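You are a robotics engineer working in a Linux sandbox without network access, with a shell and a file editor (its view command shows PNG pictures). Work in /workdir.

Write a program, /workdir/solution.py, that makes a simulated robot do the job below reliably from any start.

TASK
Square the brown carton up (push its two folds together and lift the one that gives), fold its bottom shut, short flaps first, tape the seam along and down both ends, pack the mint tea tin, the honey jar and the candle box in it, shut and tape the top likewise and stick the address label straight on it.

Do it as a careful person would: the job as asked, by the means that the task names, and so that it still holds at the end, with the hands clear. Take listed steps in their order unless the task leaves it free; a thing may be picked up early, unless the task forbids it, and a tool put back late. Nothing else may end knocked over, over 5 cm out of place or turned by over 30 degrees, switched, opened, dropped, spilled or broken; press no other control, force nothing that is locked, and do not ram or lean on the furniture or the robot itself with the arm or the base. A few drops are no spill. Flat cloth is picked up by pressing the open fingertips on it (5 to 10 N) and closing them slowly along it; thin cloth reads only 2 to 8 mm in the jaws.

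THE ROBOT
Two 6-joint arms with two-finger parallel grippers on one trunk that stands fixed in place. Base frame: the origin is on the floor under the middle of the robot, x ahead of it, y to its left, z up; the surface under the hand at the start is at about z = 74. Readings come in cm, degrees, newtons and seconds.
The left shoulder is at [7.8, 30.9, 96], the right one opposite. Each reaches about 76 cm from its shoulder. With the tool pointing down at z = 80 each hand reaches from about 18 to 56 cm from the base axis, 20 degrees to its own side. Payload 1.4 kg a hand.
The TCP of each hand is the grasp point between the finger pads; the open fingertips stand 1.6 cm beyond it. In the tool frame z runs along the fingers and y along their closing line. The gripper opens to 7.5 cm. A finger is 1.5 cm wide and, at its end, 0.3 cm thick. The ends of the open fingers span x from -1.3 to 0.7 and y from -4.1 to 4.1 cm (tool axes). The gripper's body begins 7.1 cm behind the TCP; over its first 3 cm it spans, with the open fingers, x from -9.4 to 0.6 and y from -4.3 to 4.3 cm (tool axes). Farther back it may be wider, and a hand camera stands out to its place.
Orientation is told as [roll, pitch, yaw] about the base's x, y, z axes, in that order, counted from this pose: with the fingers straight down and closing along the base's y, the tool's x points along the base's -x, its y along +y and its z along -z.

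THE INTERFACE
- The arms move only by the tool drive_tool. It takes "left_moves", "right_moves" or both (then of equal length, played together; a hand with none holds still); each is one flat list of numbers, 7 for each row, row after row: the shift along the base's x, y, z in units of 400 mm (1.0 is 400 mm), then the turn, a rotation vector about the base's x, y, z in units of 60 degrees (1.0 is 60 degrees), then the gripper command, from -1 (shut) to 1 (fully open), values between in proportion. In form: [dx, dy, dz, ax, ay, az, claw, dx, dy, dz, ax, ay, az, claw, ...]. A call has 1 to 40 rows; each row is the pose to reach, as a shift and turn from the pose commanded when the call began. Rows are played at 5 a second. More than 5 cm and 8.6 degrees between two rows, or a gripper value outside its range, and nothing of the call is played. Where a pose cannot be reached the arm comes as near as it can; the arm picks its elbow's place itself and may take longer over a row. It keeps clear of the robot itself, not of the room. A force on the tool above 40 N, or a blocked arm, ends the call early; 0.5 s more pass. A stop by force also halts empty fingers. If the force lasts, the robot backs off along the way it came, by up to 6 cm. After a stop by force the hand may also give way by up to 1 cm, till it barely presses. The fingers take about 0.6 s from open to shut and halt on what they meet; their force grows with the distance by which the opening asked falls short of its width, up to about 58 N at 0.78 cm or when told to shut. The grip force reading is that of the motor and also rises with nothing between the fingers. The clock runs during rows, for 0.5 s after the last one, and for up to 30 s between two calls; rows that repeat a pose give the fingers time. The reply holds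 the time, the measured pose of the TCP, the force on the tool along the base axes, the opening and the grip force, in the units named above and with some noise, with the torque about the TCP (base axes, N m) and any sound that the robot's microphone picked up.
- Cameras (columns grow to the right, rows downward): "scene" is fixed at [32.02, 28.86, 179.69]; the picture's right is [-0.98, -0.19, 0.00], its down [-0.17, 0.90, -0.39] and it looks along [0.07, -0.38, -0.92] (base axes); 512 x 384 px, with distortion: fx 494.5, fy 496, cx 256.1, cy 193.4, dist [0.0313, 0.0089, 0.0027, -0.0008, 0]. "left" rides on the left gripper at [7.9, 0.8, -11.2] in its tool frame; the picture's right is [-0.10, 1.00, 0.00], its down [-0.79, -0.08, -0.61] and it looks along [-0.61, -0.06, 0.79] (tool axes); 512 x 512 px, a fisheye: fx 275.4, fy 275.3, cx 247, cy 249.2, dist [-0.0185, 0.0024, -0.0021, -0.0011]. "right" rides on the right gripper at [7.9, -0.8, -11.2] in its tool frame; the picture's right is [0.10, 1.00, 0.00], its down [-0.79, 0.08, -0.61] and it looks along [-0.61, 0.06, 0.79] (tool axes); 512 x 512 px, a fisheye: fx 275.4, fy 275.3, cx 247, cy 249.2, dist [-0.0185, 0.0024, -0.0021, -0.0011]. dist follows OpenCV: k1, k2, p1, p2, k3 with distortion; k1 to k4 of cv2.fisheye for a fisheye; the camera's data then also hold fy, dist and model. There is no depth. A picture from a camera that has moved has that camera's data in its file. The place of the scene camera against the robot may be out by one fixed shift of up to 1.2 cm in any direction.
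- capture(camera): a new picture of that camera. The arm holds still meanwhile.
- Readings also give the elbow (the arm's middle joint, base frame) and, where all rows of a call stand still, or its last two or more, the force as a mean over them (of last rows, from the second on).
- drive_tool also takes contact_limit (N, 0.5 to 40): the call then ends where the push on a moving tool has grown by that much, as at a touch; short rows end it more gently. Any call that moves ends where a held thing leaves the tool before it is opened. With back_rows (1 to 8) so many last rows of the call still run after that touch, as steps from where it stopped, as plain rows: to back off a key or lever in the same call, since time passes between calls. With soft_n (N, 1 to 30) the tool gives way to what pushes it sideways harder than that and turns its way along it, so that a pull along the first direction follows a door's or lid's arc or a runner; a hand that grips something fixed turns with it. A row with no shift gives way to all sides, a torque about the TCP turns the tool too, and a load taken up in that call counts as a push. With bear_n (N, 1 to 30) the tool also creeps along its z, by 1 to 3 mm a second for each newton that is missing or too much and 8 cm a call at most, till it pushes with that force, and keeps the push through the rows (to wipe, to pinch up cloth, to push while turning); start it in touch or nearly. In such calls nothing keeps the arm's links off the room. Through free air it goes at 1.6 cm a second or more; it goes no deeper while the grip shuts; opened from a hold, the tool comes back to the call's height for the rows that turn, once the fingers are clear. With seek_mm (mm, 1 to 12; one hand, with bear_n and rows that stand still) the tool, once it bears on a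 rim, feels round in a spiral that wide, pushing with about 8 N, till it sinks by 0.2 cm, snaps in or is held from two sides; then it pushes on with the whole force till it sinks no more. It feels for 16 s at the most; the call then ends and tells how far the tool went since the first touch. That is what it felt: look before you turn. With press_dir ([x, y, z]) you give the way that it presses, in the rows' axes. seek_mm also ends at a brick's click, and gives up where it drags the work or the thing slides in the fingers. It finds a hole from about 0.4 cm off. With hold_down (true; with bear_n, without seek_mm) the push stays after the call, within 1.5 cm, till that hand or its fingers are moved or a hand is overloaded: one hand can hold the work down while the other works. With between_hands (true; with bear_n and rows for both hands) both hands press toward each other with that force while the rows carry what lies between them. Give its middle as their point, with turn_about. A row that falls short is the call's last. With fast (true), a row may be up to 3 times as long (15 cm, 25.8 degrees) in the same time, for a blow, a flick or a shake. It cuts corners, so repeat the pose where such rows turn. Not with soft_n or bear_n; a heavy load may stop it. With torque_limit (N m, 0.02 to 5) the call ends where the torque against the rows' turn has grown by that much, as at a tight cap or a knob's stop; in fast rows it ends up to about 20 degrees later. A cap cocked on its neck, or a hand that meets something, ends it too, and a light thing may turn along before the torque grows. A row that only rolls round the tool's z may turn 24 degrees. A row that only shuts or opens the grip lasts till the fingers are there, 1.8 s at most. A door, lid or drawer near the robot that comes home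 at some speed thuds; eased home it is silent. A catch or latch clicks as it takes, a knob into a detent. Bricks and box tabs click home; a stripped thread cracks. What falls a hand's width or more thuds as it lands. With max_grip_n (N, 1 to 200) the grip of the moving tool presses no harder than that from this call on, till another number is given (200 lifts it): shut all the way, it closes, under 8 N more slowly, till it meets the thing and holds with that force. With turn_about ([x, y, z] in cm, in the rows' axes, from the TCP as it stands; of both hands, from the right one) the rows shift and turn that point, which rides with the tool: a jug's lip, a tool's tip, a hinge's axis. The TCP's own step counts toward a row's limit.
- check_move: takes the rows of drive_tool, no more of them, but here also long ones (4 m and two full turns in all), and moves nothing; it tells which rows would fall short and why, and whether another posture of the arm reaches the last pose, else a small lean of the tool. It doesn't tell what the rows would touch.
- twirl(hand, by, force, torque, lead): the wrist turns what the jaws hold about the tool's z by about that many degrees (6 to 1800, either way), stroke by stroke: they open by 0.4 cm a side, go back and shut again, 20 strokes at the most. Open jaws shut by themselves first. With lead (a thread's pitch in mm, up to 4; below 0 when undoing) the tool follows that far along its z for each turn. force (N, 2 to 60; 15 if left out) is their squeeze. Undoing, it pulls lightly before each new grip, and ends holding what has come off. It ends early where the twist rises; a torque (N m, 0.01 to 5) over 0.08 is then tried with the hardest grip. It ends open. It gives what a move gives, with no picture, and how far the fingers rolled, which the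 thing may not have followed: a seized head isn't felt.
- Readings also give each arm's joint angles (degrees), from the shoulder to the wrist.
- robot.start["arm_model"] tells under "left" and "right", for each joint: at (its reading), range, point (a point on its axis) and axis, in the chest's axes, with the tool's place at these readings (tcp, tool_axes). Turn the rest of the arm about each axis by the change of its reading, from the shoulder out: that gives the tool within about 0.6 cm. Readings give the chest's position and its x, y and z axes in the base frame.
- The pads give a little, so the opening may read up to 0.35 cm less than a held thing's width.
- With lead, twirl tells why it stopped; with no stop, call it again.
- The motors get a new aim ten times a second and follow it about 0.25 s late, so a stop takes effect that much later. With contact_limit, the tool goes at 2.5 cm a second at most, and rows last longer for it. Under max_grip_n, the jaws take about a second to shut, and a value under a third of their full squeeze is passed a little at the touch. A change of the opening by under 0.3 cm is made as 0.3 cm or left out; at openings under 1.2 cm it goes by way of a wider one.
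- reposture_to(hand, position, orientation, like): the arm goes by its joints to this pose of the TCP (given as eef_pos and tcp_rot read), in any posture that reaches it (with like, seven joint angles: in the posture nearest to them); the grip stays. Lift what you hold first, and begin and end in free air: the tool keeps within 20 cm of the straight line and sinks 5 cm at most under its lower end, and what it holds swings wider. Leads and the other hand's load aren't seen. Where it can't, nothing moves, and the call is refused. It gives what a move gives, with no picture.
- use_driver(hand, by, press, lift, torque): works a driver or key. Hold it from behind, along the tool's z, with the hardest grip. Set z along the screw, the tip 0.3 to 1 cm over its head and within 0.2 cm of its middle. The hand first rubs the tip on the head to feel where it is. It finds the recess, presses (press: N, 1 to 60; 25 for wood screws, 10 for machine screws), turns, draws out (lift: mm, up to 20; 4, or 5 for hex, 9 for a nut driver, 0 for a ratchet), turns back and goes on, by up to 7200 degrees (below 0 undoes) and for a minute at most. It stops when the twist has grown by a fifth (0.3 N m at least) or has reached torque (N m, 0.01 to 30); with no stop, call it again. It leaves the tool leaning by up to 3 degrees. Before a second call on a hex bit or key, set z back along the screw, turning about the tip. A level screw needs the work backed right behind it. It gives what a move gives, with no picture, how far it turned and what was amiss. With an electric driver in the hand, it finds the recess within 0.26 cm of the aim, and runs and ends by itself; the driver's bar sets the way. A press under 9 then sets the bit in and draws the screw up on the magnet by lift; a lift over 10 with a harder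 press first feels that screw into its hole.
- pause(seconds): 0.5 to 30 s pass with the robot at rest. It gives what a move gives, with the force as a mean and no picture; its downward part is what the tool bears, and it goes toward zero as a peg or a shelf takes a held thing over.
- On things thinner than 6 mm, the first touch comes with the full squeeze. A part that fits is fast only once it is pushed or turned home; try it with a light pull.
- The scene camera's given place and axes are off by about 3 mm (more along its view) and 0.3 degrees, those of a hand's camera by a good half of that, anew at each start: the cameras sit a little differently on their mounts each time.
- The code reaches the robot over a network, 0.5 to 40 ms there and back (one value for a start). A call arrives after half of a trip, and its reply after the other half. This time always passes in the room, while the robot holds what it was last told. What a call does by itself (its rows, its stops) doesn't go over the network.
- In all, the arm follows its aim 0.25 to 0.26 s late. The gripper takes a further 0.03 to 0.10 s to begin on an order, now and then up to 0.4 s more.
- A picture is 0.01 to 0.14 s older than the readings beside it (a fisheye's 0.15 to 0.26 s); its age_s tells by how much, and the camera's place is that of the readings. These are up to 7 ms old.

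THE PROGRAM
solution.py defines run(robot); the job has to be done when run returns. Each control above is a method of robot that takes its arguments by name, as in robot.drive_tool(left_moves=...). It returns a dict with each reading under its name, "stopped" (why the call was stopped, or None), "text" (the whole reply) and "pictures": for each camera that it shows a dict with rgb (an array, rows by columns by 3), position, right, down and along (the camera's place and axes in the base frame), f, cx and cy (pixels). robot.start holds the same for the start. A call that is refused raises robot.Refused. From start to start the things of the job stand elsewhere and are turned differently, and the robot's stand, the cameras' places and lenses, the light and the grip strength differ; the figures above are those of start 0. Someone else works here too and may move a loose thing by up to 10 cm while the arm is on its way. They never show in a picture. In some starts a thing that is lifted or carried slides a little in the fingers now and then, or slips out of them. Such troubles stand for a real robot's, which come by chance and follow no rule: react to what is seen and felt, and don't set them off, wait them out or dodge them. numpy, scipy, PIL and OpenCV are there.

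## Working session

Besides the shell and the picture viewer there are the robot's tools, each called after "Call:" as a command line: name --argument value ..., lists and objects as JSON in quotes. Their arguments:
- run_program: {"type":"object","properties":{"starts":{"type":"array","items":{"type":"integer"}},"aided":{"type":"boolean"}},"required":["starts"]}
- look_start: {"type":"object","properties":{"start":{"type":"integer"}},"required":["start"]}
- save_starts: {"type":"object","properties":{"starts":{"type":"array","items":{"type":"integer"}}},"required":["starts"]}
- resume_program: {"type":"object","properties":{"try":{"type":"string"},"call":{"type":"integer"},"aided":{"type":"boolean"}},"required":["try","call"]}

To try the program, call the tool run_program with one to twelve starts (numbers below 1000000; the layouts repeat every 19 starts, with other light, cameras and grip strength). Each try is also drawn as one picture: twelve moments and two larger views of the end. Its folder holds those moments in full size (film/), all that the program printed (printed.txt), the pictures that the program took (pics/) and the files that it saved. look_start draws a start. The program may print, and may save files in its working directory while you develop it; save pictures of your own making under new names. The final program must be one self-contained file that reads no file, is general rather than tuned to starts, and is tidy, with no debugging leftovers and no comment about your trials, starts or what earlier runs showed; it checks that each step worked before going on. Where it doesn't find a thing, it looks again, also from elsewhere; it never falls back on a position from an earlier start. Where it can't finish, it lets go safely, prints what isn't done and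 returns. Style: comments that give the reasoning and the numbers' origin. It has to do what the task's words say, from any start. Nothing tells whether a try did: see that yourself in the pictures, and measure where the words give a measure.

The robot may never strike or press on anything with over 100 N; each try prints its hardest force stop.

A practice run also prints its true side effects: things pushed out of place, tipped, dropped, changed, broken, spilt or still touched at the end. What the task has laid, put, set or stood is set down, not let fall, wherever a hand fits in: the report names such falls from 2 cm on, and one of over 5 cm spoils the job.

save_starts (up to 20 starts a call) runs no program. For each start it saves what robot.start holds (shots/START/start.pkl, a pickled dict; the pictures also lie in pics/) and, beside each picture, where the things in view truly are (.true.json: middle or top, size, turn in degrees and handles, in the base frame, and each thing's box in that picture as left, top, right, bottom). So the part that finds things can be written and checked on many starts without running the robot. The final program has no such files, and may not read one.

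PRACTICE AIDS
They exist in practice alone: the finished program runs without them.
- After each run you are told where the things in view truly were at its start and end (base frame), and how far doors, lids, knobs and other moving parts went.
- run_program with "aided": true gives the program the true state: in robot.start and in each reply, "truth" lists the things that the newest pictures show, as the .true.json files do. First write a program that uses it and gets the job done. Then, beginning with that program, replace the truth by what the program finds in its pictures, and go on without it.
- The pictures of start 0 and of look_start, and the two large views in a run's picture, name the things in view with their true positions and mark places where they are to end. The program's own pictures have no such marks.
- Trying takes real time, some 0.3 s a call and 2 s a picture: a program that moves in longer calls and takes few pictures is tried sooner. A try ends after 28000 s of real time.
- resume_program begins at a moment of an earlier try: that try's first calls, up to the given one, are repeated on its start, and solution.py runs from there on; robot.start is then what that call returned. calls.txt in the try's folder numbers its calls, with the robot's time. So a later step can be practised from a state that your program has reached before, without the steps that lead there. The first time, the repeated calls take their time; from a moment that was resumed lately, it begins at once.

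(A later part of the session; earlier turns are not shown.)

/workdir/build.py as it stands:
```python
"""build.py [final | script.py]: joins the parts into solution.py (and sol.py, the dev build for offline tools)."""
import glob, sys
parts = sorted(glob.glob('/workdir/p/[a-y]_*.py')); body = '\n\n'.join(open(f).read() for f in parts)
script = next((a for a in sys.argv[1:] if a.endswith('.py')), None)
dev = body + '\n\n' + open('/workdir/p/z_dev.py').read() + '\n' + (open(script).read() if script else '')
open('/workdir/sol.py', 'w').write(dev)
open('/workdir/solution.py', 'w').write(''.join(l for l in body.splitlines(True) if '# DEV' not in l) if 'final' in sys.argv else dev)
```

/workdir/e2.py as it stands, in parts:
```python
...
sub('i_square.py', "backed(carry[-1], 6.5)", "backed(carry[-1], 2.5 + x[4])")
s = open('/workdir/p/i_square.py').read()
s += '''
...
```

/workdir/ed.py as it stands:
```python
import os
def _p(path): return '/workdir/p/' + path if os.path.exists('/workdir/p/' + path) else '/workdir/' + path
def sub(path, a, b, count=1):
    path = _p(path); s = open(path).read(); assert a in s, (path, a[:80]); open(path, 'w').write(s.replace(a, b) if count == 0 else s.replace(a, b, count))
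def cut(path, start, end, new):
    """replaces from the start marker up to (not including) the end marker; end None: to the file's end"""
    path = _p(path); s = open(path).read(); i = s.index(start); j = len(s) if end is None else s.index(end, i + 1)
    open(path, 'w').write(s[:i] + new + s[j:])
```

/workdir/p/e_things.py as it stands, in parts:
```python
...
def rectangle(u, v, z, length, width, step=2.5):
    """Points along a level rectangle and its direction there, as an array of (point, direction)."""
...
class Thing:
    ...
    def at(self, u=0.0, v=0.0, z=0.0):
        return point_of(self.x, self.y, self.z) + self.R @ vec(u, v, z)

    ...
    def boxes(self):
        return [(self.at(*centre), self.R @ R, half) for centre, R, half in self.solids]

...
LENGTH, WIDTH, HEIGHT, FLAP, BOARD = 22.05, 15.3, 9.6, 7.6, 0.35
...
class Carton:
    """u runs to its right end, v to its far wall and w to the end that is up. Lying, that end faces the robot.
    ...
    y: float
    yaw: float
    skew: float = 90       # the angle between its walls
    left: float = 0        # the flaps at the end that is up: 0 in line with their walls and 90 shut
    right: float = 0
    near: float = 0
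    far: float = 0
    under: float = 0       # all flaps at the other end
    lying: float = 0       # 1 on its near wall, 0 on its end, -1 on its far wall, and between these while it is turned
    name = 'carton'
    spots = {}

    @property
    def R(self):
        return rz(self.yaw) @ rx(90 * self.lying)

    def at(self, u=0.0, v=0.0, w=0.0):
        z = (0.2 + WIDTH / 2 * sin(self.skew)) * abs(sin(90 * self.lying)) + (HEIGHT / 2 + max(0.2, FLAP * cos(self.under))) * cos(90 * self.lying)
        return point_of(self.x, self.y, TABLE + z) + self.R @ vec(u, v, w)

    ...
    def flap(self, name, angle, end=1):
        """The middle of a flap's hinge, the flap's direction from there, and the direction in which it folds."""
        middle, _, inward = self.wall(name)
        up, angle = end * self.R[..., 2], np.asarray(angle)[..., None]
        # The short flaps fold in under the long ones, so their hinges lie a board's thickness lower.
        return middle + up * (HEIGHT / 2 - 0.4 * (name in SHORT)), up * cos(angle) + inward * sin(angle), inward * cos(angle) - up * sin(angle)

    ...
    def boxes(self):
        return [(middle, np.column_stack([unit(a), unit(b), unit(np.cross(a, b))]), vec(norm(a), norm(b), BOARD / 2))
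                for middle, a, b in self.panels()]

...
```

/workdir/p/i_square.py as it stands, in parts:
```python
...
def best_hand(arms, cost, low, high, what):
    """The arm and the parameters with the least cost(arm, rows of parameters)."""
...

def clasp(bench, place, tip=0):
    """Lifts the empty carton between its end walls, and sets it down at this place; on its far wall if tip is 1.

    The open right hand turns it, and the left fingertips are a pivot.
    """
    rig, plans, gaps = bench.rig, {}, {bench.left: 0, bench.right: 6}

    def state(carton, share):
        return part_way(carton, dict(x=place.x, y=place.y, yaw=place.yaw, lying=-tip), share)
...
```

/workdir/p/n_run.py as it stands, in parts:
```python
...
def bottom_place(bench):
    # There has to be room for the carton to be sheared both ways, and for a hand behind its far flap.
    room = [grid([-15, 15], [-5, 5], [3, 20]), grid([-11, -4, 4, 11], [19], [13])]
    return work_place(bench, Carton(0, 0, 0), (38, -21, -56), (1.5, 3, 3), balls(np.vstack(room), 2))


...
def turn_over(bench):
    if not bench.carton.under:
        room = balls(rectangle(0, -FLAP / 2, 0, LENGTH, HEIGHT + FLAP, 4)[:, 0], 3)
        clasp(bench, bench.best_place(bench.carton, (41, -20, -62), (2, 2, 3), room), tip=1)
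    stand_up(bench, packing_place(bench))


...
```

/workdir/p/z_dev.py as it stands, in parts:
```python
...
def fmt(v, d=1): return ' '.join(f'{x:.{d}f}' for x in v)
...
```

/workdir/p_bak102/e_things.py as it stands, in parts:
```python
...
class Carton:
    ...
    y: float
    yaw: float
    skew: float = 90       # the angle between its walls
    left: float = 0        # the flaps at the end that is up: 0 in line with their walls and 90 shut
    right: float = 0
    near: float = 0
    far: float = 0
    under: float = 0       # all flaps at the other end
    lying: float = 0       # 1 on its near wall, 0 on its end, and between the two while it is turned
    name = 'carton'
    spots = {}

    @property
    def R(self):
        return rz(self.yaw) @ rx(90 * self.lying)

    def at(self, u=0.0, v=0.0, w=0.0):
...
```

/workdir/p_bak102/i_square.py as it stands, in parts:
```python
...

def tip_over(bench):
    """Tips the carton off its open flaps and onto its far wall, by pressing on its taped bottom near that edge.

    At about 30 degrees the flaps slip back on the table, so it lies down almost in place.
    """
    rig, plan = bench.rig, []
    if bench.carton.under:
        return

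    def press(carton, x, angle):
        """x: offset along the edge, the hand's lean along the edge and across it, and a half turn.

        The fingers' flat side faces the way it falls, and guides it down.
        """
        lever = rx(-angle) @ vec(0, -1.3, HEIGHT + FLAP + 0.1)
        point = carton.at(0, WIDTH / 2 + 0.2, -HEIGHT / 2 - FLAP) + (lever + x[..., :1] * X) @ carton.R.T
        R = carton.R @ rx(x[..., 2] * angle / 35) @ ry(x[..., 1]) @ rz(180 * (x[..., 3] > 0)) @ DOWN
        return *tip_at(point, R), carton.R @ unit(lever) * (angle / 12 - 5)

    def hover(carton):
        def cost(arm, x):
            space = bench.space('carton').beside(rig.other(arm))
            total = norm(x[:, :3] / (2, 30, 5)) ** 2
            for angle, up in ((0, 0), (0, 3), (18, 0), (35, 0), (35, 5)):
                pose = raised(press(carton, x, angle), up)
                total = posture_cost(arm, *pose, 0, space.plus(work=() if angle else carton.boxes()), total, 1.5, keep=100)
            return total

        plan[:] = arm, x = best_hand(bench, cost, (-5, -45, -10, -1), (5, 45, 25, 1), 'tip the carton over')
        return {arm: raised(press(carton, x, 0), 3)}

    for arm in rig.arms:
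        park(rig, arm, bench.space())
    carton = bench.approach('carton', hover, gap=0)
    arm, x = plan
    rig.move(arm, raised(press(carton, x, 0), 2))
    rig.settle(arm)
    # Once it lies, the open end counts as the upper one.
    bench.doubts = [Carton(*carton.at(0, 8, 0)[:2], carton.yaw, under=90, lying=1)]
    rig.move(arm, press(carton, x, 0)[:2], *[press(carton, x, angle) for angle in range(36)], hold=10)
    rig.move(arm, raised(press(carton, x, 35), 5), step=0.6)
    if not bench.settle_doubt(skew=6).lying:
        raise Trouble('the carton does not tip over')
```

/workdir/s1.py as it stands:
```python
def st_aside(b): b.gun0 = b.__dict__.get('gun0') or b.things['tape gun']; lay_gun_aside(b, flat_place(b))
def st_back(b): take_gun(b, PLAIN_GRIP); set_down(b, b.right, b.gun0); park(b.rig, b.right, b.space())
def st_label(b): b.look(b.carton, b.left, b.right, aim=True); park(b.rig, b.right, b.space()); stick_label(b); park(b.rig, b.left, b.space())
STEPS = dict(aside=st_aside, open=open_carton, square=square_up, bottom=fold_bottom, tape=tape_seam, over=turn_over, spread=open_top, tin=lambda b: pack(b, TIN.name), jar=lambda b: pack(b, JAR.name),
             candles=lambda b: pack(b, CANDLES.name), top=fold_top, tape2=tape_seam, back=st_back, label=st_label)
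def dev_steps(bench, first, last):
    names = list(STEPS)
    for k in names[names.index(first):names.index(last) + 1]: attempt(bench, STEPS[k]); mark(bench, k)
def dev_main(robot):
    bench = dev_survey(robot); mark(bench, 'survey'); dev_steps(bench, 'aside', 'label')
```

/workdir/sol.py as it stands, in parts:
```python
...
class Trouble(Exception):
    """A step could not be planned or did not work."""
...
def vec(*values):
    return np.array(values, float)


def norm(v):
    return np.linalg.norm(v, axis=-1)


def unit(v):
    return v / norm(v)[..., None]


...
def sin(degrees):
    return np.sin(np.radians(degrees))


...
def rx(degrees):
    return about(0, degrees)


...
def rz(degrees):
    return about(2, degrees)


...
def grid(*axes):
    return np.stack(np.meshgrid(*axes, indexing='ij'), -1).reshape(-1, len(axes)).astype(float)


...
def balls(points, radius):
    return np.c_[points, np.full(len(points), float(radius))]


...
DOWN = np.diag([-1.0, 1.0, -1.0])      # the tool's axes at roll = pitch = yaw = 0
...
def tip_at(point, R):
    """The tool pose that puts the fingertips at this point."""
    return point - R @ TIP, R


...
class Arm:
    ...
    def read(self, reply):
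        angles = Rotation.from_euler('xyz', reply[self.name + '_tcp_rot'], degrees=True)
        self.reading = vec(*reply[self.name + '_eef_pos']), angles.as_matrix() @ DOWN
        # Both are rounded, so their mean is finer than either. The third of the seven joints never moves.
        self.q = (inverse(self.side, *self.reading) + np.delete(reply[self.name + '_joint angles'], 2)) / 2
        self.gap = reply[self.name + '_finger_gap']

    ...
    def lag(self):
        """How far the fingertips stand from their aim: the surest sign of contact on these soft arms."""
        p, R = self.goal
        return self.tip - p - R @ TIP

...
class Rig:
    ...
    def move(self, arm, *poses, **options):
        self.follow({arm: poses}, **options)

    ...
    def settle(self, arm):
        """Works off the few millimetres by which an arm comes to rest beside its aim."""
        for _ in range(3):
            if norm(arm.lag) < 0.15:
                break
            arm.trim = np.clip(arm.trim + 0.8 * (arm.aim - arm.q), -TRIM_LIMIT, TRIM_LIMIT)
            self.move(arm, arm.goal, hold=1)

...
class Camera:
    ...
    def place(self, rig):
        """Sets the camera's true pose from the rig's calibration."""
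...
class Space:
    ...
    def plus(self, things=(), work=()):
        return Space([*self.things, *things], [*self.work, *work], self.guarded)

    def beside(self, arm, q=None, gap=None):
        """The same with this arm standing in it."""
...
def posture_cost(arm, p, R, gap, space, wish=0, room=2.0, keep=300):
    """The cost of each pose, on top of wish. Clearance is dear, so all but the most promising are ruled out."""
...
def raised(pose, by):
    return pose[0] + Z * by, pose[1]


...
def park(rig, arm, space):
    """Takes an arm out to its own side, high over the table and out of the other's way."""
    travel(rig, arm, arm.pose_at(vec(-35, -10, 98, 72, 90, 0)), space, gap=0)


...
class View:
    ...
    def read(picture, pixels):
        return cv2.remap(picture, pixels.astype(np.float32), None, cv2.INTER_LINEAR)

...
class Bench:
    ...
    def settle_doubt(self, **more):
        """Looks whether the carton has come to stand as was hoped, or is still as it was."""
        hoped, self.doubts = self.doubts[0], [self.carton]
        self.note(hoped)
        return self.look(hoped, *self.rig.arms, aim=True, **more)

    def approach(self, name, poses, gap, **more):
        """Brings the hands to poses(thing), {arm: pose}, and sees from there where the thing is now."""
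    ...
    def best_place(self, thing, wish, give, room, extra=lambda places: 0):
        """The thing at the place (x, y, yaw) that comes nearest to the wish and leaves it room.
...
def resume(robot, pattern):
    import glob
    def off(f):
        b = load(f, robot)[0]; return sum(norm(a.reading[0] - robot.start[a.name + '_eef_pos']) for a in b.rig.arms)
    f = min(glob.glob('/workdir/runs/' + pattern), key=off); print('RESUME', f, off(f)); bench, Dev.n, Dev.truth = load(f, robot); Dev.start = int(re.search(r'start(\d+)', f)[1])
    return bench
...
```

```bash
cd /workdir && cat p/c_plan.py && grep -il "fell\|dropped\|let fall" runs/09*/* runs/10*/* 2>/dev/null | head; ls
```

```text
# ---------------------------------------------------------------- clearance and paths

# The robot's own platform, mast and head, measured in its pictures, and the table.
PLATFORM = box((0, 0, 84), (31.6, 90, 8.4))
BODY = [PLATFORM, box((-4.6, 0, 115), (7, 7, 60)), box((-3, 0, 146), (20, 26, 16))]
ARM_BASES = [box((6, y, 93.5), (10, 10, 11)) for y in (-30, 30)]
TABLE_TOP = box((60, 0, TABLE - 5), (90, 200, 10))
EYE = vec(7.9, 0.8, -11.2)             # the left hand's camera in its tool frame; the right one's is mirrored

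# Tool rotations to choose from: every 10 degrees of lean, and every 15 degrees about the fingers.
ROTATIONS = np.array([rz(way) @ ry(-lean) @ rz(roll - way) @ DOWN for lean in range(0, 100, 10)
                      for way in np.arange(0, 360, 360 / max(1, round(30 * sin(lean)))) for roll in range(0, 360, 15)])


def hand_balls(side, gap):
    """Balls (x, y, z, radius) that outline the hand in the tool frame.

    A finger is a wedge: from its end it thickens by 21 degrees on the outside and widens by 55 degrees toward -x.
    """
    rows, half = [], gap / 2
    for back in (0, 1, 2, 3.2, 4.5, 5.9):
        thick, wide = 0.3 + 0.39 * back, 1.1 + 1.45 * back
        rows += [(x, y, 1.6 - back, 0) for x in np.linspace(0.3, 0.3 - wide, 2 + int(back / 2)) for y in (-half - thick, half + thick)]
        r, cores = (0.9 * thick, [0]) if gap < 1 else (thick / 2, [-half - thick / 2, half + thick / 2])
        rows += [(x, y, 1.6 - back, r) for x in np.linspace(0.3 - r, 0.3 - wide + 1.8 * r, 3) for y in cores if back]
    rails = ((-5.3, max(3.6, half + 1.9)), (-7.5, 3.5))
    rows += [(x, y, z, 0.8) for x in np.linspace(-8.7, -0.3, 5) for z, wide in rails for y in np.linspace(-wide, wide, 5)]
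    rows += [(-4.4, 0, z, 3.0) for z in (-10, -12.5, -15, -17.5)]
    rows += [(8.6, 0.8 * side, -12.1, 1.9), (5.2, 0.5 * side, -12, 1.1), (2, 0.3 * side, -11.6, 1.1)]
    return np.array(rows)


def forearm_start(joints, axes):
    """The forearm is cranked: it starts beside the elbow."""
    d = joints[3] - joints[2]
    return joints[3] - (d * cos(ELBOW_BEND) + np.cross(axes[1], d) * sin(ELBOW_BEND)) * cos(ELBOW_BEND)


def wrist_motor(joints, axes):
    """The fifth joint's motor stands out along its axis."""
    return joints[4] + 6.5 * unit(np.cross(joints[4] - joints[3], axes[1]))


def arm_balls(side, q, hand):
    """Centres, for each row of q, and radii of the hand's balls and of 13 more along the arm, the upper arm's last."""
    p, R, joints, axes = chain(side, q)
    crank = forearm_start(joints, axes)
    links = [wrist_motor(joints, axes), joints[4], joints[3]]
    links += [joints[3] + (crank - joints[3]) * t for t in (0.17, 0.34, 0.5, 0.67, 0.84)]
    links += [joints[2] + (joints[1] - joints[2]) * t for t in (0.2, 0.4, 0.6)] + [joints[2], crank]
    centres = np.concatenate([p[:, None] + hand[:, :3] @ R.transpose(0, 2, 1), np.stack(links, 1)], 1)
    return centres, np.r_[hand[:, 3], 3.6, 3.8, 4.6, 4.8, [4.2] * 7, 6, 6]


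def link_boxes(side, q, gap, shift=0):
    p, R, joints, axes = chain(side, q)
    crank, motor = forearm_start(joints, axes), wrist_motor(joints, axes)
    hand = (((-1.5, 0, 0.1), (4, gap + 2, 3)), ((-3.5, 0, -3), (8, gap + 5, 3)), ((-4.5, 0, -6.4), (10, max(9, gap + 5.7), 4)),
            ((-4.4, 0, -14), (6, 6, 10)), ((6, 0.8 * side, -12), (8, 3.5, 3.5)))
    boxes = [box(p + R @ vec(*centre), size, R) for centre, size in hand]
    boxes += [bar(joints[3], joints[4], 6.5, axes[1]), bar(joints[4], motor, 6.4, axes[1]), bar(crank, joints[3], 8, axes[1]),
              bar(joints[1], joints[2], 7.5, axes[1]), box((joints[2] + crank) / 2, (10, 10, 15), frame(crank - joints[2], axes[1]))]
    return [(centre + shift, axes, half) for centre, axes, half in boxes]


@dataclass
class Space:
    """What an arm has to keep clear of."""
    things: list
    work: list = ()        # what the fingertips are to touch: the nearer to them, the less room is asked for
    guarded: list = ()     # the other arm as the robot believes it to stand, which its own guard goes by

    def plus(self, things=(), work=()):
        return Space([*self.things, *things], [*self.work, *work], self.guarded)

    def beside(self, arm, q=None, gap=None):
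        """The same with this arm standing in it."""
        q, gap = arm.aim if q is None else q, arm.grip if gap is None else gap
        p, R = arm.pose_at(q)
        held = [box(p + R @ ball[:3], [1.8 * ball[3]] * 3, R) for ball in arm.held]
        return Space([*self.things, *link_boxes(arm.side, arm.true(q), gap, arm.shift), *held], self.work,
                     [*self.guarded, *link_boxes(arm.side, q, gap)])


def clearance(arm, q, gap, space):
    """The least distance between the arm and the things in space, for each row of q."""
    q, bare = np.atleast_2d(q), hand_balls(arm.side, gap)
    hand = np.vstack([bare, arm.held])
    centres, radii = arm_balls(arm.side, arm.true(q), hand)
    centres += arm.shift
    room = box_distance(centres, space.things) - radii
    if len(space.work):
        far = np.r_[norm(np.c_[hand[:, 0], abs(hand[:, 1]) - gap / 2, hand[:, 2]] - TIP), [30] * 13]
        near = box_distance(centres, space.work) - radii + 0.3 * (far < 3)
        room = np.minimum(room, np.where(far < 1.5, 9, near * np.maximum(1, 10 / np.maximum(far, 1))))
    centres, radii = arm_balls(arm.side, q, bare)
    # check_move shows that the guard steps in at up to 1.5 cm from the other arm and 0.7 cm from the body.
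    guard = (box_distance(centres, space.guarded) - radii).min(1) - 1.5
    body = (box_distance(centres[:, :-5], BODY + ARM_BASES) - radii[:-5]).min(1) - 0.7
    return np.minimum(room.min(1), np.minimum(guard, body))


def strain(margin, room=2.0):
    """Cost of a posture: nothing with 12 degrees to the joints' limits and 2 cm of room."""
    return np.where(margin < 1, 999, np.maximum(2 - margin / 6, 0) ** 2 + 9 * np.maximum(2 - room, 0) ** 2)


def posture_cost(arm, p, R, gap, space, wish=0, room=2.0, keep=300):
    """The cost of each pose, on top of wish. Clearance is dear, so all but the most promising are ruled out."""
    q, margin = arm.solve(p, R)
    cost = strain(margin) + wish
    best = np.argsort(cost)[:keep]
    total = cost + 999
    total[best] = cost[best] + 9 * np.maximum(room - clearance(arm, q[best], gap, space), 0) ** 2
    if len(q) == 1: print('      m %.0f c %.1f' % (margin[0], clearance(arm, q, gap, space)[0]), end='')  # DEV
    return total


def thread(arm, stages, gap=0, stiff=1.0, keep=400):
    """Picks one pose of each stage (positions, rotations, costs, space) so that all fit and the joints move little.

    Returns the poses and their total cost.
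    """
    layers = []
    for positions, rotations, costs, space in stages:
        positions = np.broadcast_to(positions, (len(rotations), 3))
        q, margin = arm.solve(positions, rotations)
        costs = costs + 0 * margin
        ok = np.flatnonzero(margin >= 1)
        if not len(ok):
            raise Trouble(f'the {arm.name} arm cannot reach {positions[0].round()}')
        # Clearance is dear, so it is reckoned for a random share of the candidates when there are very many.
        ok = ok[np.argsort(strain(margin[ok]) + costs[ok] + RANDOM.uniform(0, 2, len(ok)))[:4 * keep]]
        cost = strain(margin[ok], clearance(arm, q[ok], gap, space)) + costs[ok]
        best = np.argsort(cost)[:keep]
        ok, cost, back = ok[best], cost[best], None
        if layers:
            q0, cost0 = layers[-1][2:4]
            ways = cost0 + stiff * (dot(q[ok], q[ok])[:, None] + dot(q0, q0) - 2 * q[ok] @ q0.T) / 900
            back, cost = ways.argmin(1), cost + ways.min(1)
        layers.append((positions[ok], rotations[ok], q[ok], cost, back))
    k = layers[-1][3].argmin()
    total, poses = layers[-1][3][k], []
    for positions, rotations, _, _, back in layers[::-1]:
        poses.append((positions[k], rotations[k]))
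        k = None if back is None else back[k]
    return poses[::-1], total


def blend(keys, rotations):
    """A function that interpolates the rotations given at these values of its argument."""
    if len(keys) == 1:
        return lambda key: rotations[0]
    order = np.argsort(keys)
    slerp = Slerp(vec(*keys)[order], Rotation.from_matrix(np.array(rotations)[order]))
    return lambda key: slerp(np.clip(key, min(keys), max(keys))).as_matrix()


def plan_tips(rig, paths, keys, space_at, choices=None, gap=0, stiff=3.0):
    """Chooses how the hands stand while their fingertips follow {arm: function of a key}.

    choices: {arm: function of a key that gives the rotations to choose from}. Returns {arm: function from a key to a pose}.
    """
    chosen = {}
    for arm in list(paths) * len(paths):      # two hands take turns, each making way for the other
        other, stages = rig.other(arm), []
        for i, key in enumerate(keys):
            point, space = paths[arm](key), space_at(arm, key)
            if other in chosen:
                space = space.beside(other, other.solve(*chosen[other][i])[0], gap)
            elif other in paths:
                way = unit(unit((paths[other](key) - point) * (1, 1, 0)) + 0.7 * other.side * Y)
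                space = space.plus([box((paths[other](key) + point) / 2 + 19 * way, (40, 60, 60), frame(Z, way))])
            else:
                space = space.beside(other)
            rotations = choices[arm](key) if choices else ROTATIONS
            stages.append((point - rotations @ TIP, rotations, 0, space))
        chosen[arm], cost = thread(arm, stages, gap, stiff)
        print('  tips', arm.name, 'cost %.0f' % cost, [np.round(R[:, 2], 2).tolist() for _, R in (chosen[arm][0], chosen[arm][-1])])  # DEV

    def poses(arm):
        rotation = blend(keys, [R for _, R in chosen[arm]])
        return lambda key: tip_at(paths[arm](key), rotation(key))

    return {arm: poses(arm) for arm in paths}


def backed(pose, by):
    """The pose drawn back along the fingers."""
    return pose[0] - pose[1][..., 2] * by, pose[1]


def raised(pose, by):
    return pose[0] + Z * by, pose[1]


def joint_line(side, q0, q1, step, turn):
    """Postures on the straight line in joint space, no farther apart than this at the tool."""
    p, R = forward(side, q0 + np.linspace(0, 1, 9)[:, None] * (q1 - q0))
    longest = max(norm(np.diff(p, axis=0)).max() / step, norm(rotvec(R[1:] @ R[:-1].transpose(0, 2, 1))).max() / turn)
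    count = max(1, math.ceil(8 * longest))
    return q0 + np.arange(1, count + 1)[:, None] / count * (q1 - q0)


def find_path(arm, q0, q1, gap, space, upright, room):
    """Postures to pass on the way to q1, found by growing a tree of free lines from each end until they meet.

    upright: a direction in the tool frame that is to stay within 40 degrees of up.
    """
    ends = np.array([q0, q1])
    end_room, end_places = clearance(arm, ends, gap, space), forward(arm.side, ends)[0]
    if end_room[1] < -1:
        raise Trouble(f'there is no room for the {arm.name} arm')

    def advance(a, b):
        """The postures on the line from a to b as far as it is free, and whether that is all of it."""
        q = joint_line(arm.side, a, b, 1.5, 4)
        # Where an end lies close to something, the room asked for grows with the distance from that end.
        needed = np.minimum((end_room - 0.25 + 0.15 * norm(forward(arm.side, q)[0][:, None] - end_places)).min(1), room)
        level = np.full(len(q), True) if upright is None else (arm.pose_at(q)[1] @ upright)[:, 2] > cos(40)
        for i in range(0, len(q), 12):
            free = level[i:i + 12] & (clearance(arm, q[i:i + 12], gap, space) >= needed[i:i + 12])
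            if not free.all():
                return q[:i + free.argmin()], False
        return q, True

    def grow(tree, q):
        """A tree is a list of paths from its end. Extends the path that comes nearest to q."""
        path = min(tree, key=lambda path: norm((path[-1] - q) * (2, 2, 2, 1, 1, 0.5)))
        line, there = advance(path[-1], q)
        if there or len(line) > 1:
            tree.append(path + [line[-1 if there else -2]])
        return there

    trees = [[q0]], [[q1]]
    met = grow(trees[0], q1)
    trees[1].append([q1, q1])
    for i in range(1200):
        if met:
            break
        own, other = trees[i % 2], trees[1 - i % 2]
        p, R = arm.pose_at(own[RANDOM.integers(len(own))][-1])
        spread = RANDOM.uniform(0.5, 4)
        via, margin = arm.solve(p + spread * (RANDOM.normal(0, 2, 3) + Z * RANDOM.uniform(0, 4) - R[:, 2] * RANDOM.uniform(0, 3)),
                                turned(RANDOM.normal(0, 7 * spread, 3)) @ R)
        count = len(own)
        if margin > 2 and abs(via[4] - 90) < 80:
            grow(own, via)
        met = len(own) > count and grow(other, own[-1][-1])
    if not met:
        raise Trouble(f'no free way for the {arm.name} arm')
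    rest, path = trees[0][-1][1:] + trees[1][-1][-2::-1], [q0]
    while rest:
        k = next((k for k in range(len(rest) - 1, 0, -1) if advance(path[-1], rest[k])[1]), 0)
        path, rest = path + [rest[k]], rest[k + 1:]
    return path[1:]


def travel(rig, arm, pose, space, gap=None, upright=None, hold=1):
    """Takes an arm through free air to a pose."""
    q, margin = arm.solve(*pose)
    if margin < -1:
        raise Trouble(f'the {arm.name} arm cannot reach {pose[0].round()}')
    arm.grip, arm.trim = arm.grip if gap is None else gap, np.zeros(6)
    for room in (2, 3.5, 5):
        path = find_path(arm, arm.aim, q, max(arm.grip, arm.gap), space.beside(rig.other(arm)), upright, room)
        postures = np.vstack([joint_line(arm.side, a, b, 3.5, 7) for a, b in zip([arm.aim] + path, path)] + [q] * hold)
        try:
            return rig.play({arm: [(posture, NO_FORCE) for posture in postures]})
        except Unreachable:
            if room == 5:
                raise


def back_off(rig, arm, space, far=6):
    """Frees a hand that may be touching something, by the short straight move that gains the most room."""
    space = space.beside(rig.other(arm))
    if clearance(arm, arm.q, arm.grip, space) < 3:
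        p, R = arm.pose
        ways = unit(RANDOM.normal(0, 0.7, (120, 3)) - R[:, 2] + Z / 2)
        postures = [np.clip(arm.solve(p + ways * far * share, np.tile(R, (120, 1, 1)))[0], Q_MIN + 3, Q_MAX - 3) for share in (0.15, 0.4, 0.7, 1)]
        best = np.argmax(sum(clearance(arm, q, arm.grip, space) - 99 * (arm.margin(q) < -9) for q in postures) - 4 * ways @ R[:, 2])
        rig.play({arm: [(arm.q, NO_FORCE)] + [(q[best], NO_FORCE) for q in postures]})


def bring(rig, poses, space, gap, hold=1):
    """Takes each arm in {arm: pose} there. If the second still stands in the way of the first, it goes aside."""
    first, *others = poses
    for other in others:
        if clearance(first, first.solve(*poses[first])[0], gap, Space([]).beside(other)) < 4:
            park(rig, other, space)
    for arm, pose in poses.items():
        travel(rig, arm, pose, space, gap, hold=hold)


def park(rig, arm, space):
    """Takes an arm out to its own side, high over the table and out of the other's way."""
    travel(rig, arm, arm.pose_at(vec(-35, -10, 98, 72, 90, 0)), space, gap=0)
a.txt
b.txt
ba.py
ba2.py
ba3.py
ba4.py
ba5.py
build.py
cal
cal.py
data.py
dd.sh
dry.py
e.py
e1.py
e2.py
ed.py
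fake.py
fitf.py
fitm.py
last.sh
lay.py
lg.sh
lo.sh
lr.sh
mont.py
op.py
over.py
p
p_bak102
pics
plot.py
q1.py
q2.py
q3.py
q4.py
q5.py
runs
s1.py
short.sh
shots
sight.pkl
sight102.pkl
sm.sh
sol.py
solution.py
src
st.py
start0
statics.py
t.py
t1.py
t2.py
t3.py
t4.py
t5.py
t6.py
t7.py
v
x1.py
x2.py
xw.py
zoom.py
```

```bash
cd /workdir && cat p/k_tape.py
```

```text
# ---------------------------------------------------------------- taping

TOP, END, ROLLER_RADIUS = HEIGHT / 2 + BOARD, LENGTH / 2 + BOARD / 2, 1.2


@dataclass
class Face:
    """A face of the shut carton as the roller runs over it, in the carton's frame."""
    way: np.ndarray
    inward: np.ndarray
    height: float          # from the carton's middle
    edge: float            # where it ends, along the way
    leans: tuple           # places along the way, and the gun's lean there: 90 is upright, 0 with the handle level to the left

    def spot(self, along, off=0.0):
        """The roller's middle and the gun's lean."""
        return self.way * along - self.inward * (self.height + ROLLER_RADIUS + off), np.interp(along, *self.leans)


# The roll touches a face once the handle trails by 41 degrees; the wrist does not have the range for much less than that.
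RIGHT_END = Face(Z, -X, END, TOP, ((0.5, 5), (124, 118)))
SEAM = Face(-X, -Z, TOP, END, ((-11, -7, -2, 4, 9.5), (118, 100, 95, 70, 38)))
LEFT_END = Face(-Z, X, END, math.inf, ((0,), (36,)))
HANDOVER, TAPE_END, CUT_LEAN = -2, 1.5, 55
READY, SIGHTING = (vec(15.5, 0, 10.5), 102), (vec(15.5, 0, 7.5), 110)
FIRST_HALF = [RIGHT_END.spot(-2.8, 2.6), RIGHT_END.spot(TOP), SEAM.spot(HANDOVER + 1)]
SECOND_HALF = [SEAM.spot(HANDOVER), SEAM.spot(4), SEAM.spot(END), LEFT_END.spot(-TOP, 1), LEFT_END.spot(TAPE_END), (LEFT_END.spot(TAPE_END, 1)[0], CUT_LEAN)]


def gun_pose(carton, point, lean):
    R, (g, G) = carton.R @ ry(lean) @ rx(90), WORK_GRIPS[carton.under]
    return carton.at(*point) + R @ (g - ROLLER), R @ G


def work_place(bench, carton, wish, give, room):
    """A place where the carton can be folded and taped: the stroke takes nearly all the range of the right wrist."""
    arm, space = bench.right, Space(BODY + boxes_of(bench.others('carton', GUN.name)))
    held, arm.held = arm.held, in_hand(GUN_BALLS, *WORK_GRIPS[carton.under])

    def awkward(places):
        cartons = replace(carton, x=places[:, 0], y=places[:, 1], yaw=places[:, 2])
        total = norm((places - wish) / give) ** 2
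        for spot in [READY, *FIRST_HALF[:2], *SECOND_HALF[2:]]:
            total = posture_cost(arm, *gun_pose(cartons, *spot), HANDLE_WIDTH, space, total, room=2.5, keep=150)
        return total - norm((places - wish) / give) ** 2

    place = bench.best_place(carton, wish, give, np.vstack([balls(rectangle(0, 0, 0, LENGTH, WIDTH, 4)[:, 0], 3), room]), awkward)
    arm.held = held
    return place


class Stroke:
    """The tape gun on its way over the carton.

    At the roller the arm yields a centimetre to each newton, and the tape drags with 2 to 6 N. So the gun goes in short
    steps, each of which makes up for the lag and the drift of the last, and it feels where the edges are.
    """

    def __init__(self, bench, carton):
        self.rig, self.arm, self.carton = bench.rig, bench.right, carton
        self.face, self.lean, self.aside, self.drag = RIGHT_END, READY[1], 0.0, 2.0
        self.bench = bench  # DEV

    @property
    def roller(self):
        (p, R), (_, g, G) = self.arm.pose, self.arm.cargo
        return (p + R @ ((ROLLER - g) @ G) - self.carton.at()) @ self.carton.R

    def go(self, point, lean, press=0.0, pull=0.0, **options):
        p, R = gun_pose(self.carton, point + self.aside * Y, lean)
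        force = self.carton.R @ (self.face.inward * press + self.face.way * pull)
        self.rig.move(self.arm, (p, R, np.r_[force, np.cross(self.carton.at(*point) - p, force)]), **options)
        self.lean, self.aside = lean, np.clip(self.aside - 0.6 * self.roller[1], -2.5, 2.5)
        show_roller(self, point, press, pull)  # DEV

    def land(self):
        """Drawn backward, the gun cuts the tape, so it has to be moving up when it first touches."""
        self.go(*RIGHT_END.spot(-2.8, 2.6), hold=2)
        self.go(*RIGHT_END.spot(-2, 0.5))
        self.go(*RIGHT_END.spot(-1), 3)

    def roll(self, until):
        """Rolls to this place on the face, or till the roller sinks over its edge. Returns how deep the face was felt to lie."""
        face = self.face
        aim, level = self.roller @ face.way, self.roller @ face.inward
        while self.roller @ face.way < until - 0.7:
            ending = self.roller @ face.way > face.edge - 2.8
            aim += 0.7 if ending else 1.5
            self.go(*face.spot(aim), 4 if ending else 5.5, self.drag)
            lag, depth = aim - self.roller @ face.way, self.roller @ face.inward
            if ending and depth > level + 0.9:
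                break
            if lag > 4 or depth > 2 - face.height:
                raise Trouble('the tape gun does not roll along the carton')
            self.drag, level = np.clip(self.drag + 0.7 * lag, -2, 8), level if ending else depth
        return level + ROLLER_RADIUS

    def roll_onto(self, face):
        """Rolls over the edge onto the next face. The roller leaps off there, and is brought back so that no part stays bare."""
        along = self.roll(self.face.edge + 4) + 1.3
        self.face, self.drag = face, max(self.drag, 1)
        pull = self.drag if self.roller @ face.way < along else 0
        for _ in range(4):
            self.go(*face.spot(along, 0.3), 0, pull)
            lag = along - self.roller @ face.way
            if abs(lag) < 0.6:
                break
            pull = np.clip(pull + 0.9 * lag, -2, 8)
        for press in (3, 5.5):
            self.go(*face.spot(along), press, pull)

    def cut(self):
        """Leant far back over the tape, the gun cuts it about 2 cm behind the roller."""
        for lean in (44, CUT_LEAN):
            self.go(self.face.spot(self.roller @ self.face.way)[0], lean, 4)

    def leave(self):
        u, _, w = self.roller - 3 * self.face.inward
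        self.go(vec(u, 0, w + 1), self.lean)
        self.go(vec(u - self.face.inward[0], 0, 10.5), np.clip(self.lean, 60, 115))
        self.go(*READY, step=2)


def steadying_pose(bench, spots, gap, above, low, high, wish):
    """A pose in which the left hand can press on the shut carton while the gun passes these spots.

    low, high and wish: its u and v, the way that it leans, how far, and its turn about the fingers.
    """
    left, right, carton = bench.left, bench.right, replace(bench.carton, near=90, far=90)
    space = bench.space('carton').plus(work=carton.boxes())
    for spot in spots:
        space = space.beside(right, right.solve(*gun_pose(carton, *spot))[0], HANDLE_WIDTH)

    def pose(x):
        return tip_at(carton.at(0, 0, TOP) + x[..., :2] @ carton.R.T[:2], carton.R @ rz(x[..., 2]) @ ry(-x[..., 3]) @ rz(x[..., 4]) @ DOWN)

    def cost(arm, x):
        total = 4 * norm((x - wish) / np.subtract(high, low)) ** 2 + strain(arm.solve(*raised(pose(x), above))[1])
        return posture_cost(arm, *pose(x), gap, space, total, keep=700)

    return pose(best_hand([left], cost, low, high, 'hold the carton for the tape gun')[1])


def sight_gun(bench):
    """The carton where the right arm has to take it to be, so that the roller runs on the seam."""
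    carton = bench.carton
    camera = bench.rig.capture('left')
    stroke, true = Stroke(bench, carton), true_roller(bench)  # DEV
    if camera: camera.sight = carton, stroke.roller, true, bench.right.pose  # DEV
    error = true[1] - stroke.roller[1] if true is not None else 0  # DEV
    print('  SIGHT', fmt(stroke.roller), true, error)  # DEV
    x, y, _ = carton.at(0, -error, 0)
    return replace(carton, x=x, y=y)


def tape_seam(bench):
    """Tapes up the right end, along the seam and down the left end, while the left hand holds flaps and carton."""
    rig, left, right = bench.rig, bench.left, bench.right

    def press(pose, gap, above):
        travel(rig, left, raised(pose, above), bench.space(), gap)
        rig.settle(left)
        rig.move(left, *[(*raised(pose, up), -16 * Z * (1 - up / 7)) for up in np.linspace(4, 0, 9)], hold=2)
        if left.lag[2] > 1.5:
            raise Trouble('the long flaps do not go down')

    def lift():
        left.trim = np.zeros(6)
        rig.shift(left, 3 * Z)

    park(rig, left, bench.space())
    take_gun(bench, WORK_GRIPS[bench.carton.under])
    travel(rig, right, gun_pose(bench.carton, *READY), bench.space())
    bench.view(left, bench.carton.at(4, 0, 6), bench.space(), Z - 1.3 * bench.carton.R[:, 0], 34)
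    bench.look(bench.carton, left)
    # First the open hand presses on both long flaps, leant so that its camera looks along the seam between the fingers.
    on_flaps = steadying_pose(bench, FIRST_HALF[1:], 7, 6.5, (-7, -0.1, -10, 32, -1), (-5, 0.1, 10, 46, 1), (-6, 0, 0, 36, 0))
    beside_seam = steadying_pose(bench, SECOND_HALF, 0, 4, (-9, 5.2, -120, 10, -180), (4, 6, 30, 75, 180), (-5, 5.5, -45, 30, 0))
    press(on_flaps, 7, 6.5)
    travel(rig, right, gun_pose(bench.note(replace(bench.carton, near=90, far=90)), *SIGHTING), bench.space(), hold=3)
    stroke = Stroke(bench, sight_gun(bench))
    try:
        stroke.land()
        stroke.roll_onto(SEAM)
        stroke.roll(HANDOVER)
        # The tape now holds the flaps. It would drag the carton along while the left hand makes way, so the gun stops pulling.
        stroke.go(*SEAM.spot(stroke.roller @ SEAM.way), 5.5)
        lift()
        press(beside_seam, 0, 4)
        stroke.roll_onto(LEFT_END)
        stroke.roll(TAPE_END)
        stroke.cut()
    finally:
        # The carton is held until the gun is far off, so that tape that has not been cut tears instead of lifting it.
        stroke.leave()
        set_down(bench, right)
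    lift()
    park(rig, left, bench.space())
    check_tape(bench)


def check_tape(bench):
    """Looks at the carton from both ends. The tape is of a deeper orange than the card beside it."""
    carton, top = bench.carton, HEIGHT / 2 + BOARD
    cameras = [bench.view(arm, carton.at(-8 * arm.side, 0, 3), bench.space(), Z - 1.2 * arm.side * carton.R[:, 0], 30) for arm in bench.rig.arms]
    views = [View(camera, bench.rig) for camera in cameras + [bench.rig.capture('scene')]]
    carton = bench.note(locate(views, carton, 4, 12, bench.others('carton'))[0])
    end = LENGTH / 2 + BOARD / 2
    parts = {'right end': grid([end], np.arange(4, -4, -0.5)), 'seam': grid(np.arange(-10, 11), [top]), 'left end': grid([-end], np.arange(4, -4, -0.5))}
    for name, spots in parts.items():
        points = np.array([[carton.at(u, v, w) for v in (-5, -1, 1, 5)] for u, w in spots])
        seen = np.array([view.sees(points.reshape(-1, 3), carton.boxes()).reshape(-1, 4).min(1) for view in views])
        deeper = np.array([view.read(view.tint, view.camera.project(points))[..., 2] @ (-0.5, 0.5, 0.5, -0.5) for view in views])
        print('  TAPE', name, ' '.join('%d' % v for v in 100 * (deeper * seen).sum(0) / (seen.sum(0) + 0.01)), seen.mean(1))  # DEV
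```

```bash
cd /workdir && cp p/i_square.py i_square_clasp.bak && python3 - <<'E'
from ed import *
s=open('p/i_square.py').read()
s=s[:s.index('def clasp(')]+'''def tip_over(bench):
    """Tips the carton off its open flaps and onto its far wall, by pressing on its taped bottom near that edge.

    At 30 degrees or a little more the flaps slip back on the table, so it lies down almost in place.
    Both open fingers bear on it, which keeps it from swerving.
    """
    rig, arm, plan = bench.rig, bench.right, []

    def press(carton, x, angle, slip=0):
        """x: the hand's outward lean at the start and at 45 degrees, and a half turn. slip: how far the flaps have come back."""
        lever = rx(-angle) @ vec(0, -1.3, HEIGHT + FLAP + 0.1)
        R = carton.R @ rx(x[..., 0] + (x[..., 1] - x[..., 0]) * angle / 45) @ rz(90 + 180 * (x[..., 2] > 0)) @ DOWN
        return *tip_at(carton.at(*lever + (0, WIDTH / 2 + 0.2 - slip, -HEIGHT / 2 - FLAP)), R), -5 * carton.R @ unit(lever)

    def hover(carton):
        def cost(_, x):
            space, total = bench.space('carton').beside(bench.left), norm(x[:, :2] / (15, 8)) ** 2
            for angle, slip, up in (0, 0, 0), (0, 0, 3), (40, 0, 0), (52, 9, 0), (52, 9, 6):
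                pose = raised(press(carton, x, angle, slip), up)
                total = posture_cost(arm, *pose, 6, space.plus(work=() if angle else carton.boxes()), total, 1.5, keep=100)
            return total

        plan[:] = best_hand([arm], cost, (-10, -10, -1), (30, 30, 1), 'tip the carton over')[1:]
        return {arm: raised(press(carton, *plan, 0), 3)}

    park(rig, bench.left, bench.space())
    carton = bench.approach('carton', hover, gap=6)
    rig.move(arm, raised(press(carton, *plan, 0), 2))
    rig.settle(arm)
    # Once it lies, the open end counts as the upper one.
    bench.doubts = [Carton(*carton.at(0, 8, 0)[:2], carton.yaw, under=90, lying=1)]
    rig.move(arm, press(carton, *plan, 0)[:2], *[press(carton, *plan, angle) for angle in range(0, 18, 2)])
    borne = arm.lag[2]
    for angle in range(18, 46, 3):
        rig.move(arm, press(carton, *plan, angle))
        print('  tip', angle, fmt(arm.lag @ carton.R))  # DEV
        if arm.lag[2] < borne - 1.5:
            break
    rig.move(arm, press(carton, *plan, 52, 9)[:2], raised(press(carton, *plan, 52, 9), 6), step=0.6)
    if not bench.settle_doubt(skew=6).lying:
        raise Trouble('the carton does not tip over')
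'''
open('p/i_square.py','w').write(s)
sub('n_run.py','''        room = balls(rectangle(0, -FLAP / 2, 0, LENGTH, HEIGHT + FLAP, 4)[:, 0], 3)
        clasp(bench, bench.best_place(bench.carton, (41, -20, -62), (2, 2, 3), room), tip=1)
''','''        tip_over(bench)
''')
sub('n_run.py','''sheared both ways, and for a hand behind its far flap.
    room = [grid([-15, 15], [-5, 5], [3, 20]), grid(''','''sheared both ways, and behind it for a hand and for it to be tipped over.
    room = [grid([-15, 15], [-5, 5], [3, 20]), grid([-11, -4, 4, 11], [14], [0.1]), grid(''')
sub('e_things.py','abs(sin(90 * self.lying))','sin(90 * self.lying)')
sub('e_things.py','1 on its near wall, 0 on its end, -1 on its far wall, and between','1 on its near wall, 0 on its end, and between')
E
cat p/z_dev.py | sed -n '1,105p'; cat x1.py
```

```text
# ---------------------------------------------------------------- DEV ONLY
import re, pickle, sys, time, contextlib, traceback, os
np.set_printoptions(precision=1, suppress=True, linewidth=200)
class Dev:
    n = 0; truth = {}; fresh = {}; pics = []; calls = 0; reply = {'text': ''}
def note_truth(reply):
    Dev.fresh = {t['name'].replace('brown carton ', ''): t for t in reply.get('truth', [])}; Dev.truth.update(Dev.fresh)
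def fmt(v, d=1): return ' '.join(f'{x:.{d}f}' for x in v)
def flaps_text():
    T = Dev.fresh; sh = lambda k: ''.join(w[0].upper() if w == 'back' else w[0] for w in k.split()[:2])
    out = [f"{sh(k)}={t['now']:.0f}" for k, t in sorted(T.items(), key=lambda k: k[0].split()[1:]) if 'now' in t and 'flap' in k and abs(t['now']) > 1.5 and not ('bottom' in k and abs(t['now'] - 90) < 0.5)]
    for k in ('left wall', 'right wall', 'back wall'):
        if k in T: out.append('th=%.0f' % (T[k]['now'] if k[0] != 'b' else 180 - T[k]['now'])); break
    if 'brown carton' in T: t = T['brown carton']; out.append(f"{fmt(t['centre'])} y{t['yaw']:.0f} t{t['tilt']}")
    return ' '.join(out)
class Spy:
    def __init__(s, robot): Dev.last = robot.start; s.r = robot; s.start = robot.start; s.Refused = robot.Refused; note_truth(robot.start)
    def __getattr__(s, k):
        def call(**kw):
            r = getattr(s.r, k)(**kw); Dev.n += 1
            if k != 'check_move': note_truth(r); Dev.reply = r
            if k == 'drive_tool': Dev.last = r
            return r
        return call
_drive, _capture = Rig.drive, Rig.capture
def drive(self, part, options):
    try: _drive(self, part, options)
    except Unreachable as e: Dev.reply = dict(Dev.last, text='', stopped='UNREACHABLE ' + re.sub(r'(, \d+)+|; another.*', '', str(e))); raise
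    finally:
        extra = [l for l in Dev.reply['text'].split('\n') if not l.startswith(('clock', 'left_', 'right_', 'chest', 'left joints', 'right joints'))]
        print(f'[{Dev.n}]', ' | '.join(f"{a.name[0]} {fmt(a.goal[0] + a.goal[1] @ TIP)} e {fmt(a.lag)} F {fmt(Dev.reply[a.name + '_force'], 0)}" + (f' gap {a.gap}' if abs(a.gap - a.grip) > 0.15 else '') for a in part[0]), '|', flaps_text(), *(['!!', Dev.reply['stopped'], *extra] if extra or Dev.reply['stopped'] else []))
def capture(self, name):
    c = _capture(self, name); c.truth = dict(Dev.truth); c.fresh = set(Dev.fresh); c.n = Dev.n; Dev.pics.append(c); return c
Rig.drive, Rig.capture = drive, capture
class Pickler(pickle.Pickler):
    def persistent_id(s, o):
        if isinstance(o, Spy): return 'robot'
        if isinstance(o, type) and o.__name__ in globals() and globals()[o.__name__] is o and o.__module__ == __name__: return 'class:' + o.__name__
def save(obj, path):
    with open(path, 'wb') as f: Pickler(f).dump(obj)
def load(path, robot=None):
    with open(path, 'rb') as f:
        u = pickle.Unpickler(f); u.persistent_load = lambda k: robot if k == 'robot' else globals()[k[6:]]; return u.load()
def resume(robot, pattern):
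    import glob
    def off(f):
        b = load(f, robot)[0]; return sum(norm(a.reading[0] - robot.start[a.name + '_eef_pos']) for a in b.rig.arms)
    f = min(glob.glob('/workdir/runs/' + pattern), key=off); print('RESUME', f, off(f)); bench, Dev.n, Dev.truth = load(f, robot); Dev.start = int(re.search(r'start(\d+)', f)[1])
    return bench
TRUE = {'mint tea tin': ('mint tea tin', 0, 90), 'honey jar': ('honey jar', 0, 1e-3), 'candle box': ('candle box', 0, 180), 'tray': ('gift tray', 0, 180), 'label': ('address label', 90, 360), 'tape gun': ('red tape gun', 0, 360)}
def true_carton(T):
    for a, b in (('left wall', 'right wall'), ('brown carton', 'back wall')):
        if a in T and b in T and 'brown carton' in T: return (vec(*T[a]['centre']) + T[b]['centre']) / 2, T['brown carton']['yaw']
def error_of(t, T):
    if t.name == 'carton':
        c = true_carton(T)
        if c: return vec(*(t.at() - c[0]), wrap(t.yaw - c[1], 180))
    elif t.name in TRUE and TRUE[t.name][0] in T:
        k, dy, period = TRUE[t.name]; return vec(t.x - T[k]['centre'][0], t.y - T[k]['centre'][1], 0, wrap(t.yaw - T[k]['yaw'] - dy, period))
def report(bench, model, found, score, fits):
    e = error_of(found, Dev.truth); g = getattr(bench, 'gauge', 0)
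    print('  LOOK', found.name, fmt((found.x, found.y, found.yaw)), ('skew %.0f' % found.skew if found.name == 'carton' else ''), 'moved', fmt((found.x - model.x, found.y - model.y, found.yaw - model.yaw)), 'score %.2f' % score, *['(%.2f)' % f[1] for f in fits[1:]], 'err', '?' if e is None else fmt(e - g))
    for c in Dev.pics[-len(bench.views):]: c.found = found
def mark(bench, name):
    views, bench.views = bench.views, []; save((bench, Dev.n, Dev.truth), f'state_{name}.pkl'); bench.views = views
    print('MARK', name, 'call', Dev.n, 'cpu %.0f' % time.process_time(), 'clock', Dev.reply.get('clock') if isinstance(Dev.reply, dict) else '')
def dev_survey(robot):
    rig = Rig(robot); cameras = calibration_views(rig); fit_rig(rig, cameras); bench = Bench(rig)
    bench.find_all(cameras + bench.survey_pictures())
    E = {k: error_of(t, Dev.truth) for k, t in bench.things.items()}; E = {k: e for k, e in E.items() if e is not None}
    bench.gauge = np.median(list(E.values()), 0) * (1, 1, 0, 0) if E else 0
    print('gauge', bench.gauge, *[f'| {k[:3]} {fmt(e - bench.gauge)}' for k, e in E.items()])
    return bench
def run(robot):
    t = time.time()
    with open('out.txt', 'w', buffering=1) as f, contextlib.redirect_stdout(f):
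        try: dev_main(Spy(robot))
        except Exception: traceback.print_exc(file=f); sys.stderr.write('EXC\n')
    for c in Dev.pics: c.rgb = c.mask = None
    save(Dev.pics, 'pics.pkl'); print('wall', round(time.time() - t), 'cpu', round(time.process_time()))
def true_roller(bench):
    T = Dev.fresh; g = T.get('red tape gun'); c = bench.carton
    pair = next(((a, b) for a, b in (('left wall', 'right wall'), ('brown carton', 'back wall')) if a in T and b in T), None)
    if g is None or 'brown carton' not in T: return None
    R = rz(c.yaw + wrap(T['brown carton']['yaw'] - c.yaw, 180))
    if pair: mid = (vec(*T[pair[0]]['centre']) + T[pair[1]]['centre']) / 2
    else: d = vec(*T['brown carton']['centre']); s = np.sign((c.at() - d) @ R[:, 1]); mid = d + R @ vec(0.35, 7.63 * s, 0)
    G = bench.right.pose[1] @ WORK_GRIPS[c.under][1].T; a = unit(vec(*g['centre']) - g['handles'][0]); b = G @ unit(vec(9.36, 1.75, 0))
    return (vec(*g['centre']) + turned(np.degrees(np.cross(b, a))) @ G @ vec(14, -4.9, 0) - mid) @ R
def show_roller(stroke, want, press, pull):
    bench = stroke.bench; t = true_roller(bench); G = bench.carton.R.T @ bench.right.pose[1] @ WORK_GRIPS[bench.carton.under][1].T
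    h = ' '.join(l[7:] for l in Dev.reply['text'].split('\n') if l.startswith('heard'))
    print(f'<{Dev.n}>', fmt(want[::2]), 'F', fmt((press, pull)), '| is', fmt(stroke.roller), 'L%.0f' % np.degrees(np.arctan2(-G[2, 0], G[0, 0])), 'a%.1f' % stroke.aside, '| T', '?' if t is None else fmt(t), h)
_play = Rig.play
def trace(rows=3, every=0, cams=('scene',)):
    """plays in short calls, with pictures"""
    def play(self, all_rows, **o):
        n = len(next(iter(all_rows.values())))
        if not rows or len(all_rows) < Dev.trace_arms: return _play(self, all_rows, **o)
        for k, i in enumerate(range(0, n, rows)):
            _play(self, {a: own[i:i + rows] for a, own in all_rows.items()}, **o)
            if every and k % every == 0:
                for c in cams: self.capture(c)
    Rig.play = play
Dev.trace_arms = 2
exec(open('/workdir/s1.py').read())
def dev_main(robot):
    bench = resume(robot, '102_start2/state_tape.pkl')
    trace(3, 2, ('left',))
    clasp(bench, Carton(41, -20, -58), 1)
```

```bash
cd /workdir && cat > x1.py <<'E'
exec(open('/workdir/s1.py').read())
def dev_main(robot):
    bench = resume(robot, '102_start2/state_tape.pkl')
    dev_steps(bench, 'over', 'label')
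E
python3 build.py x1.py
```

```text
(no output)
```

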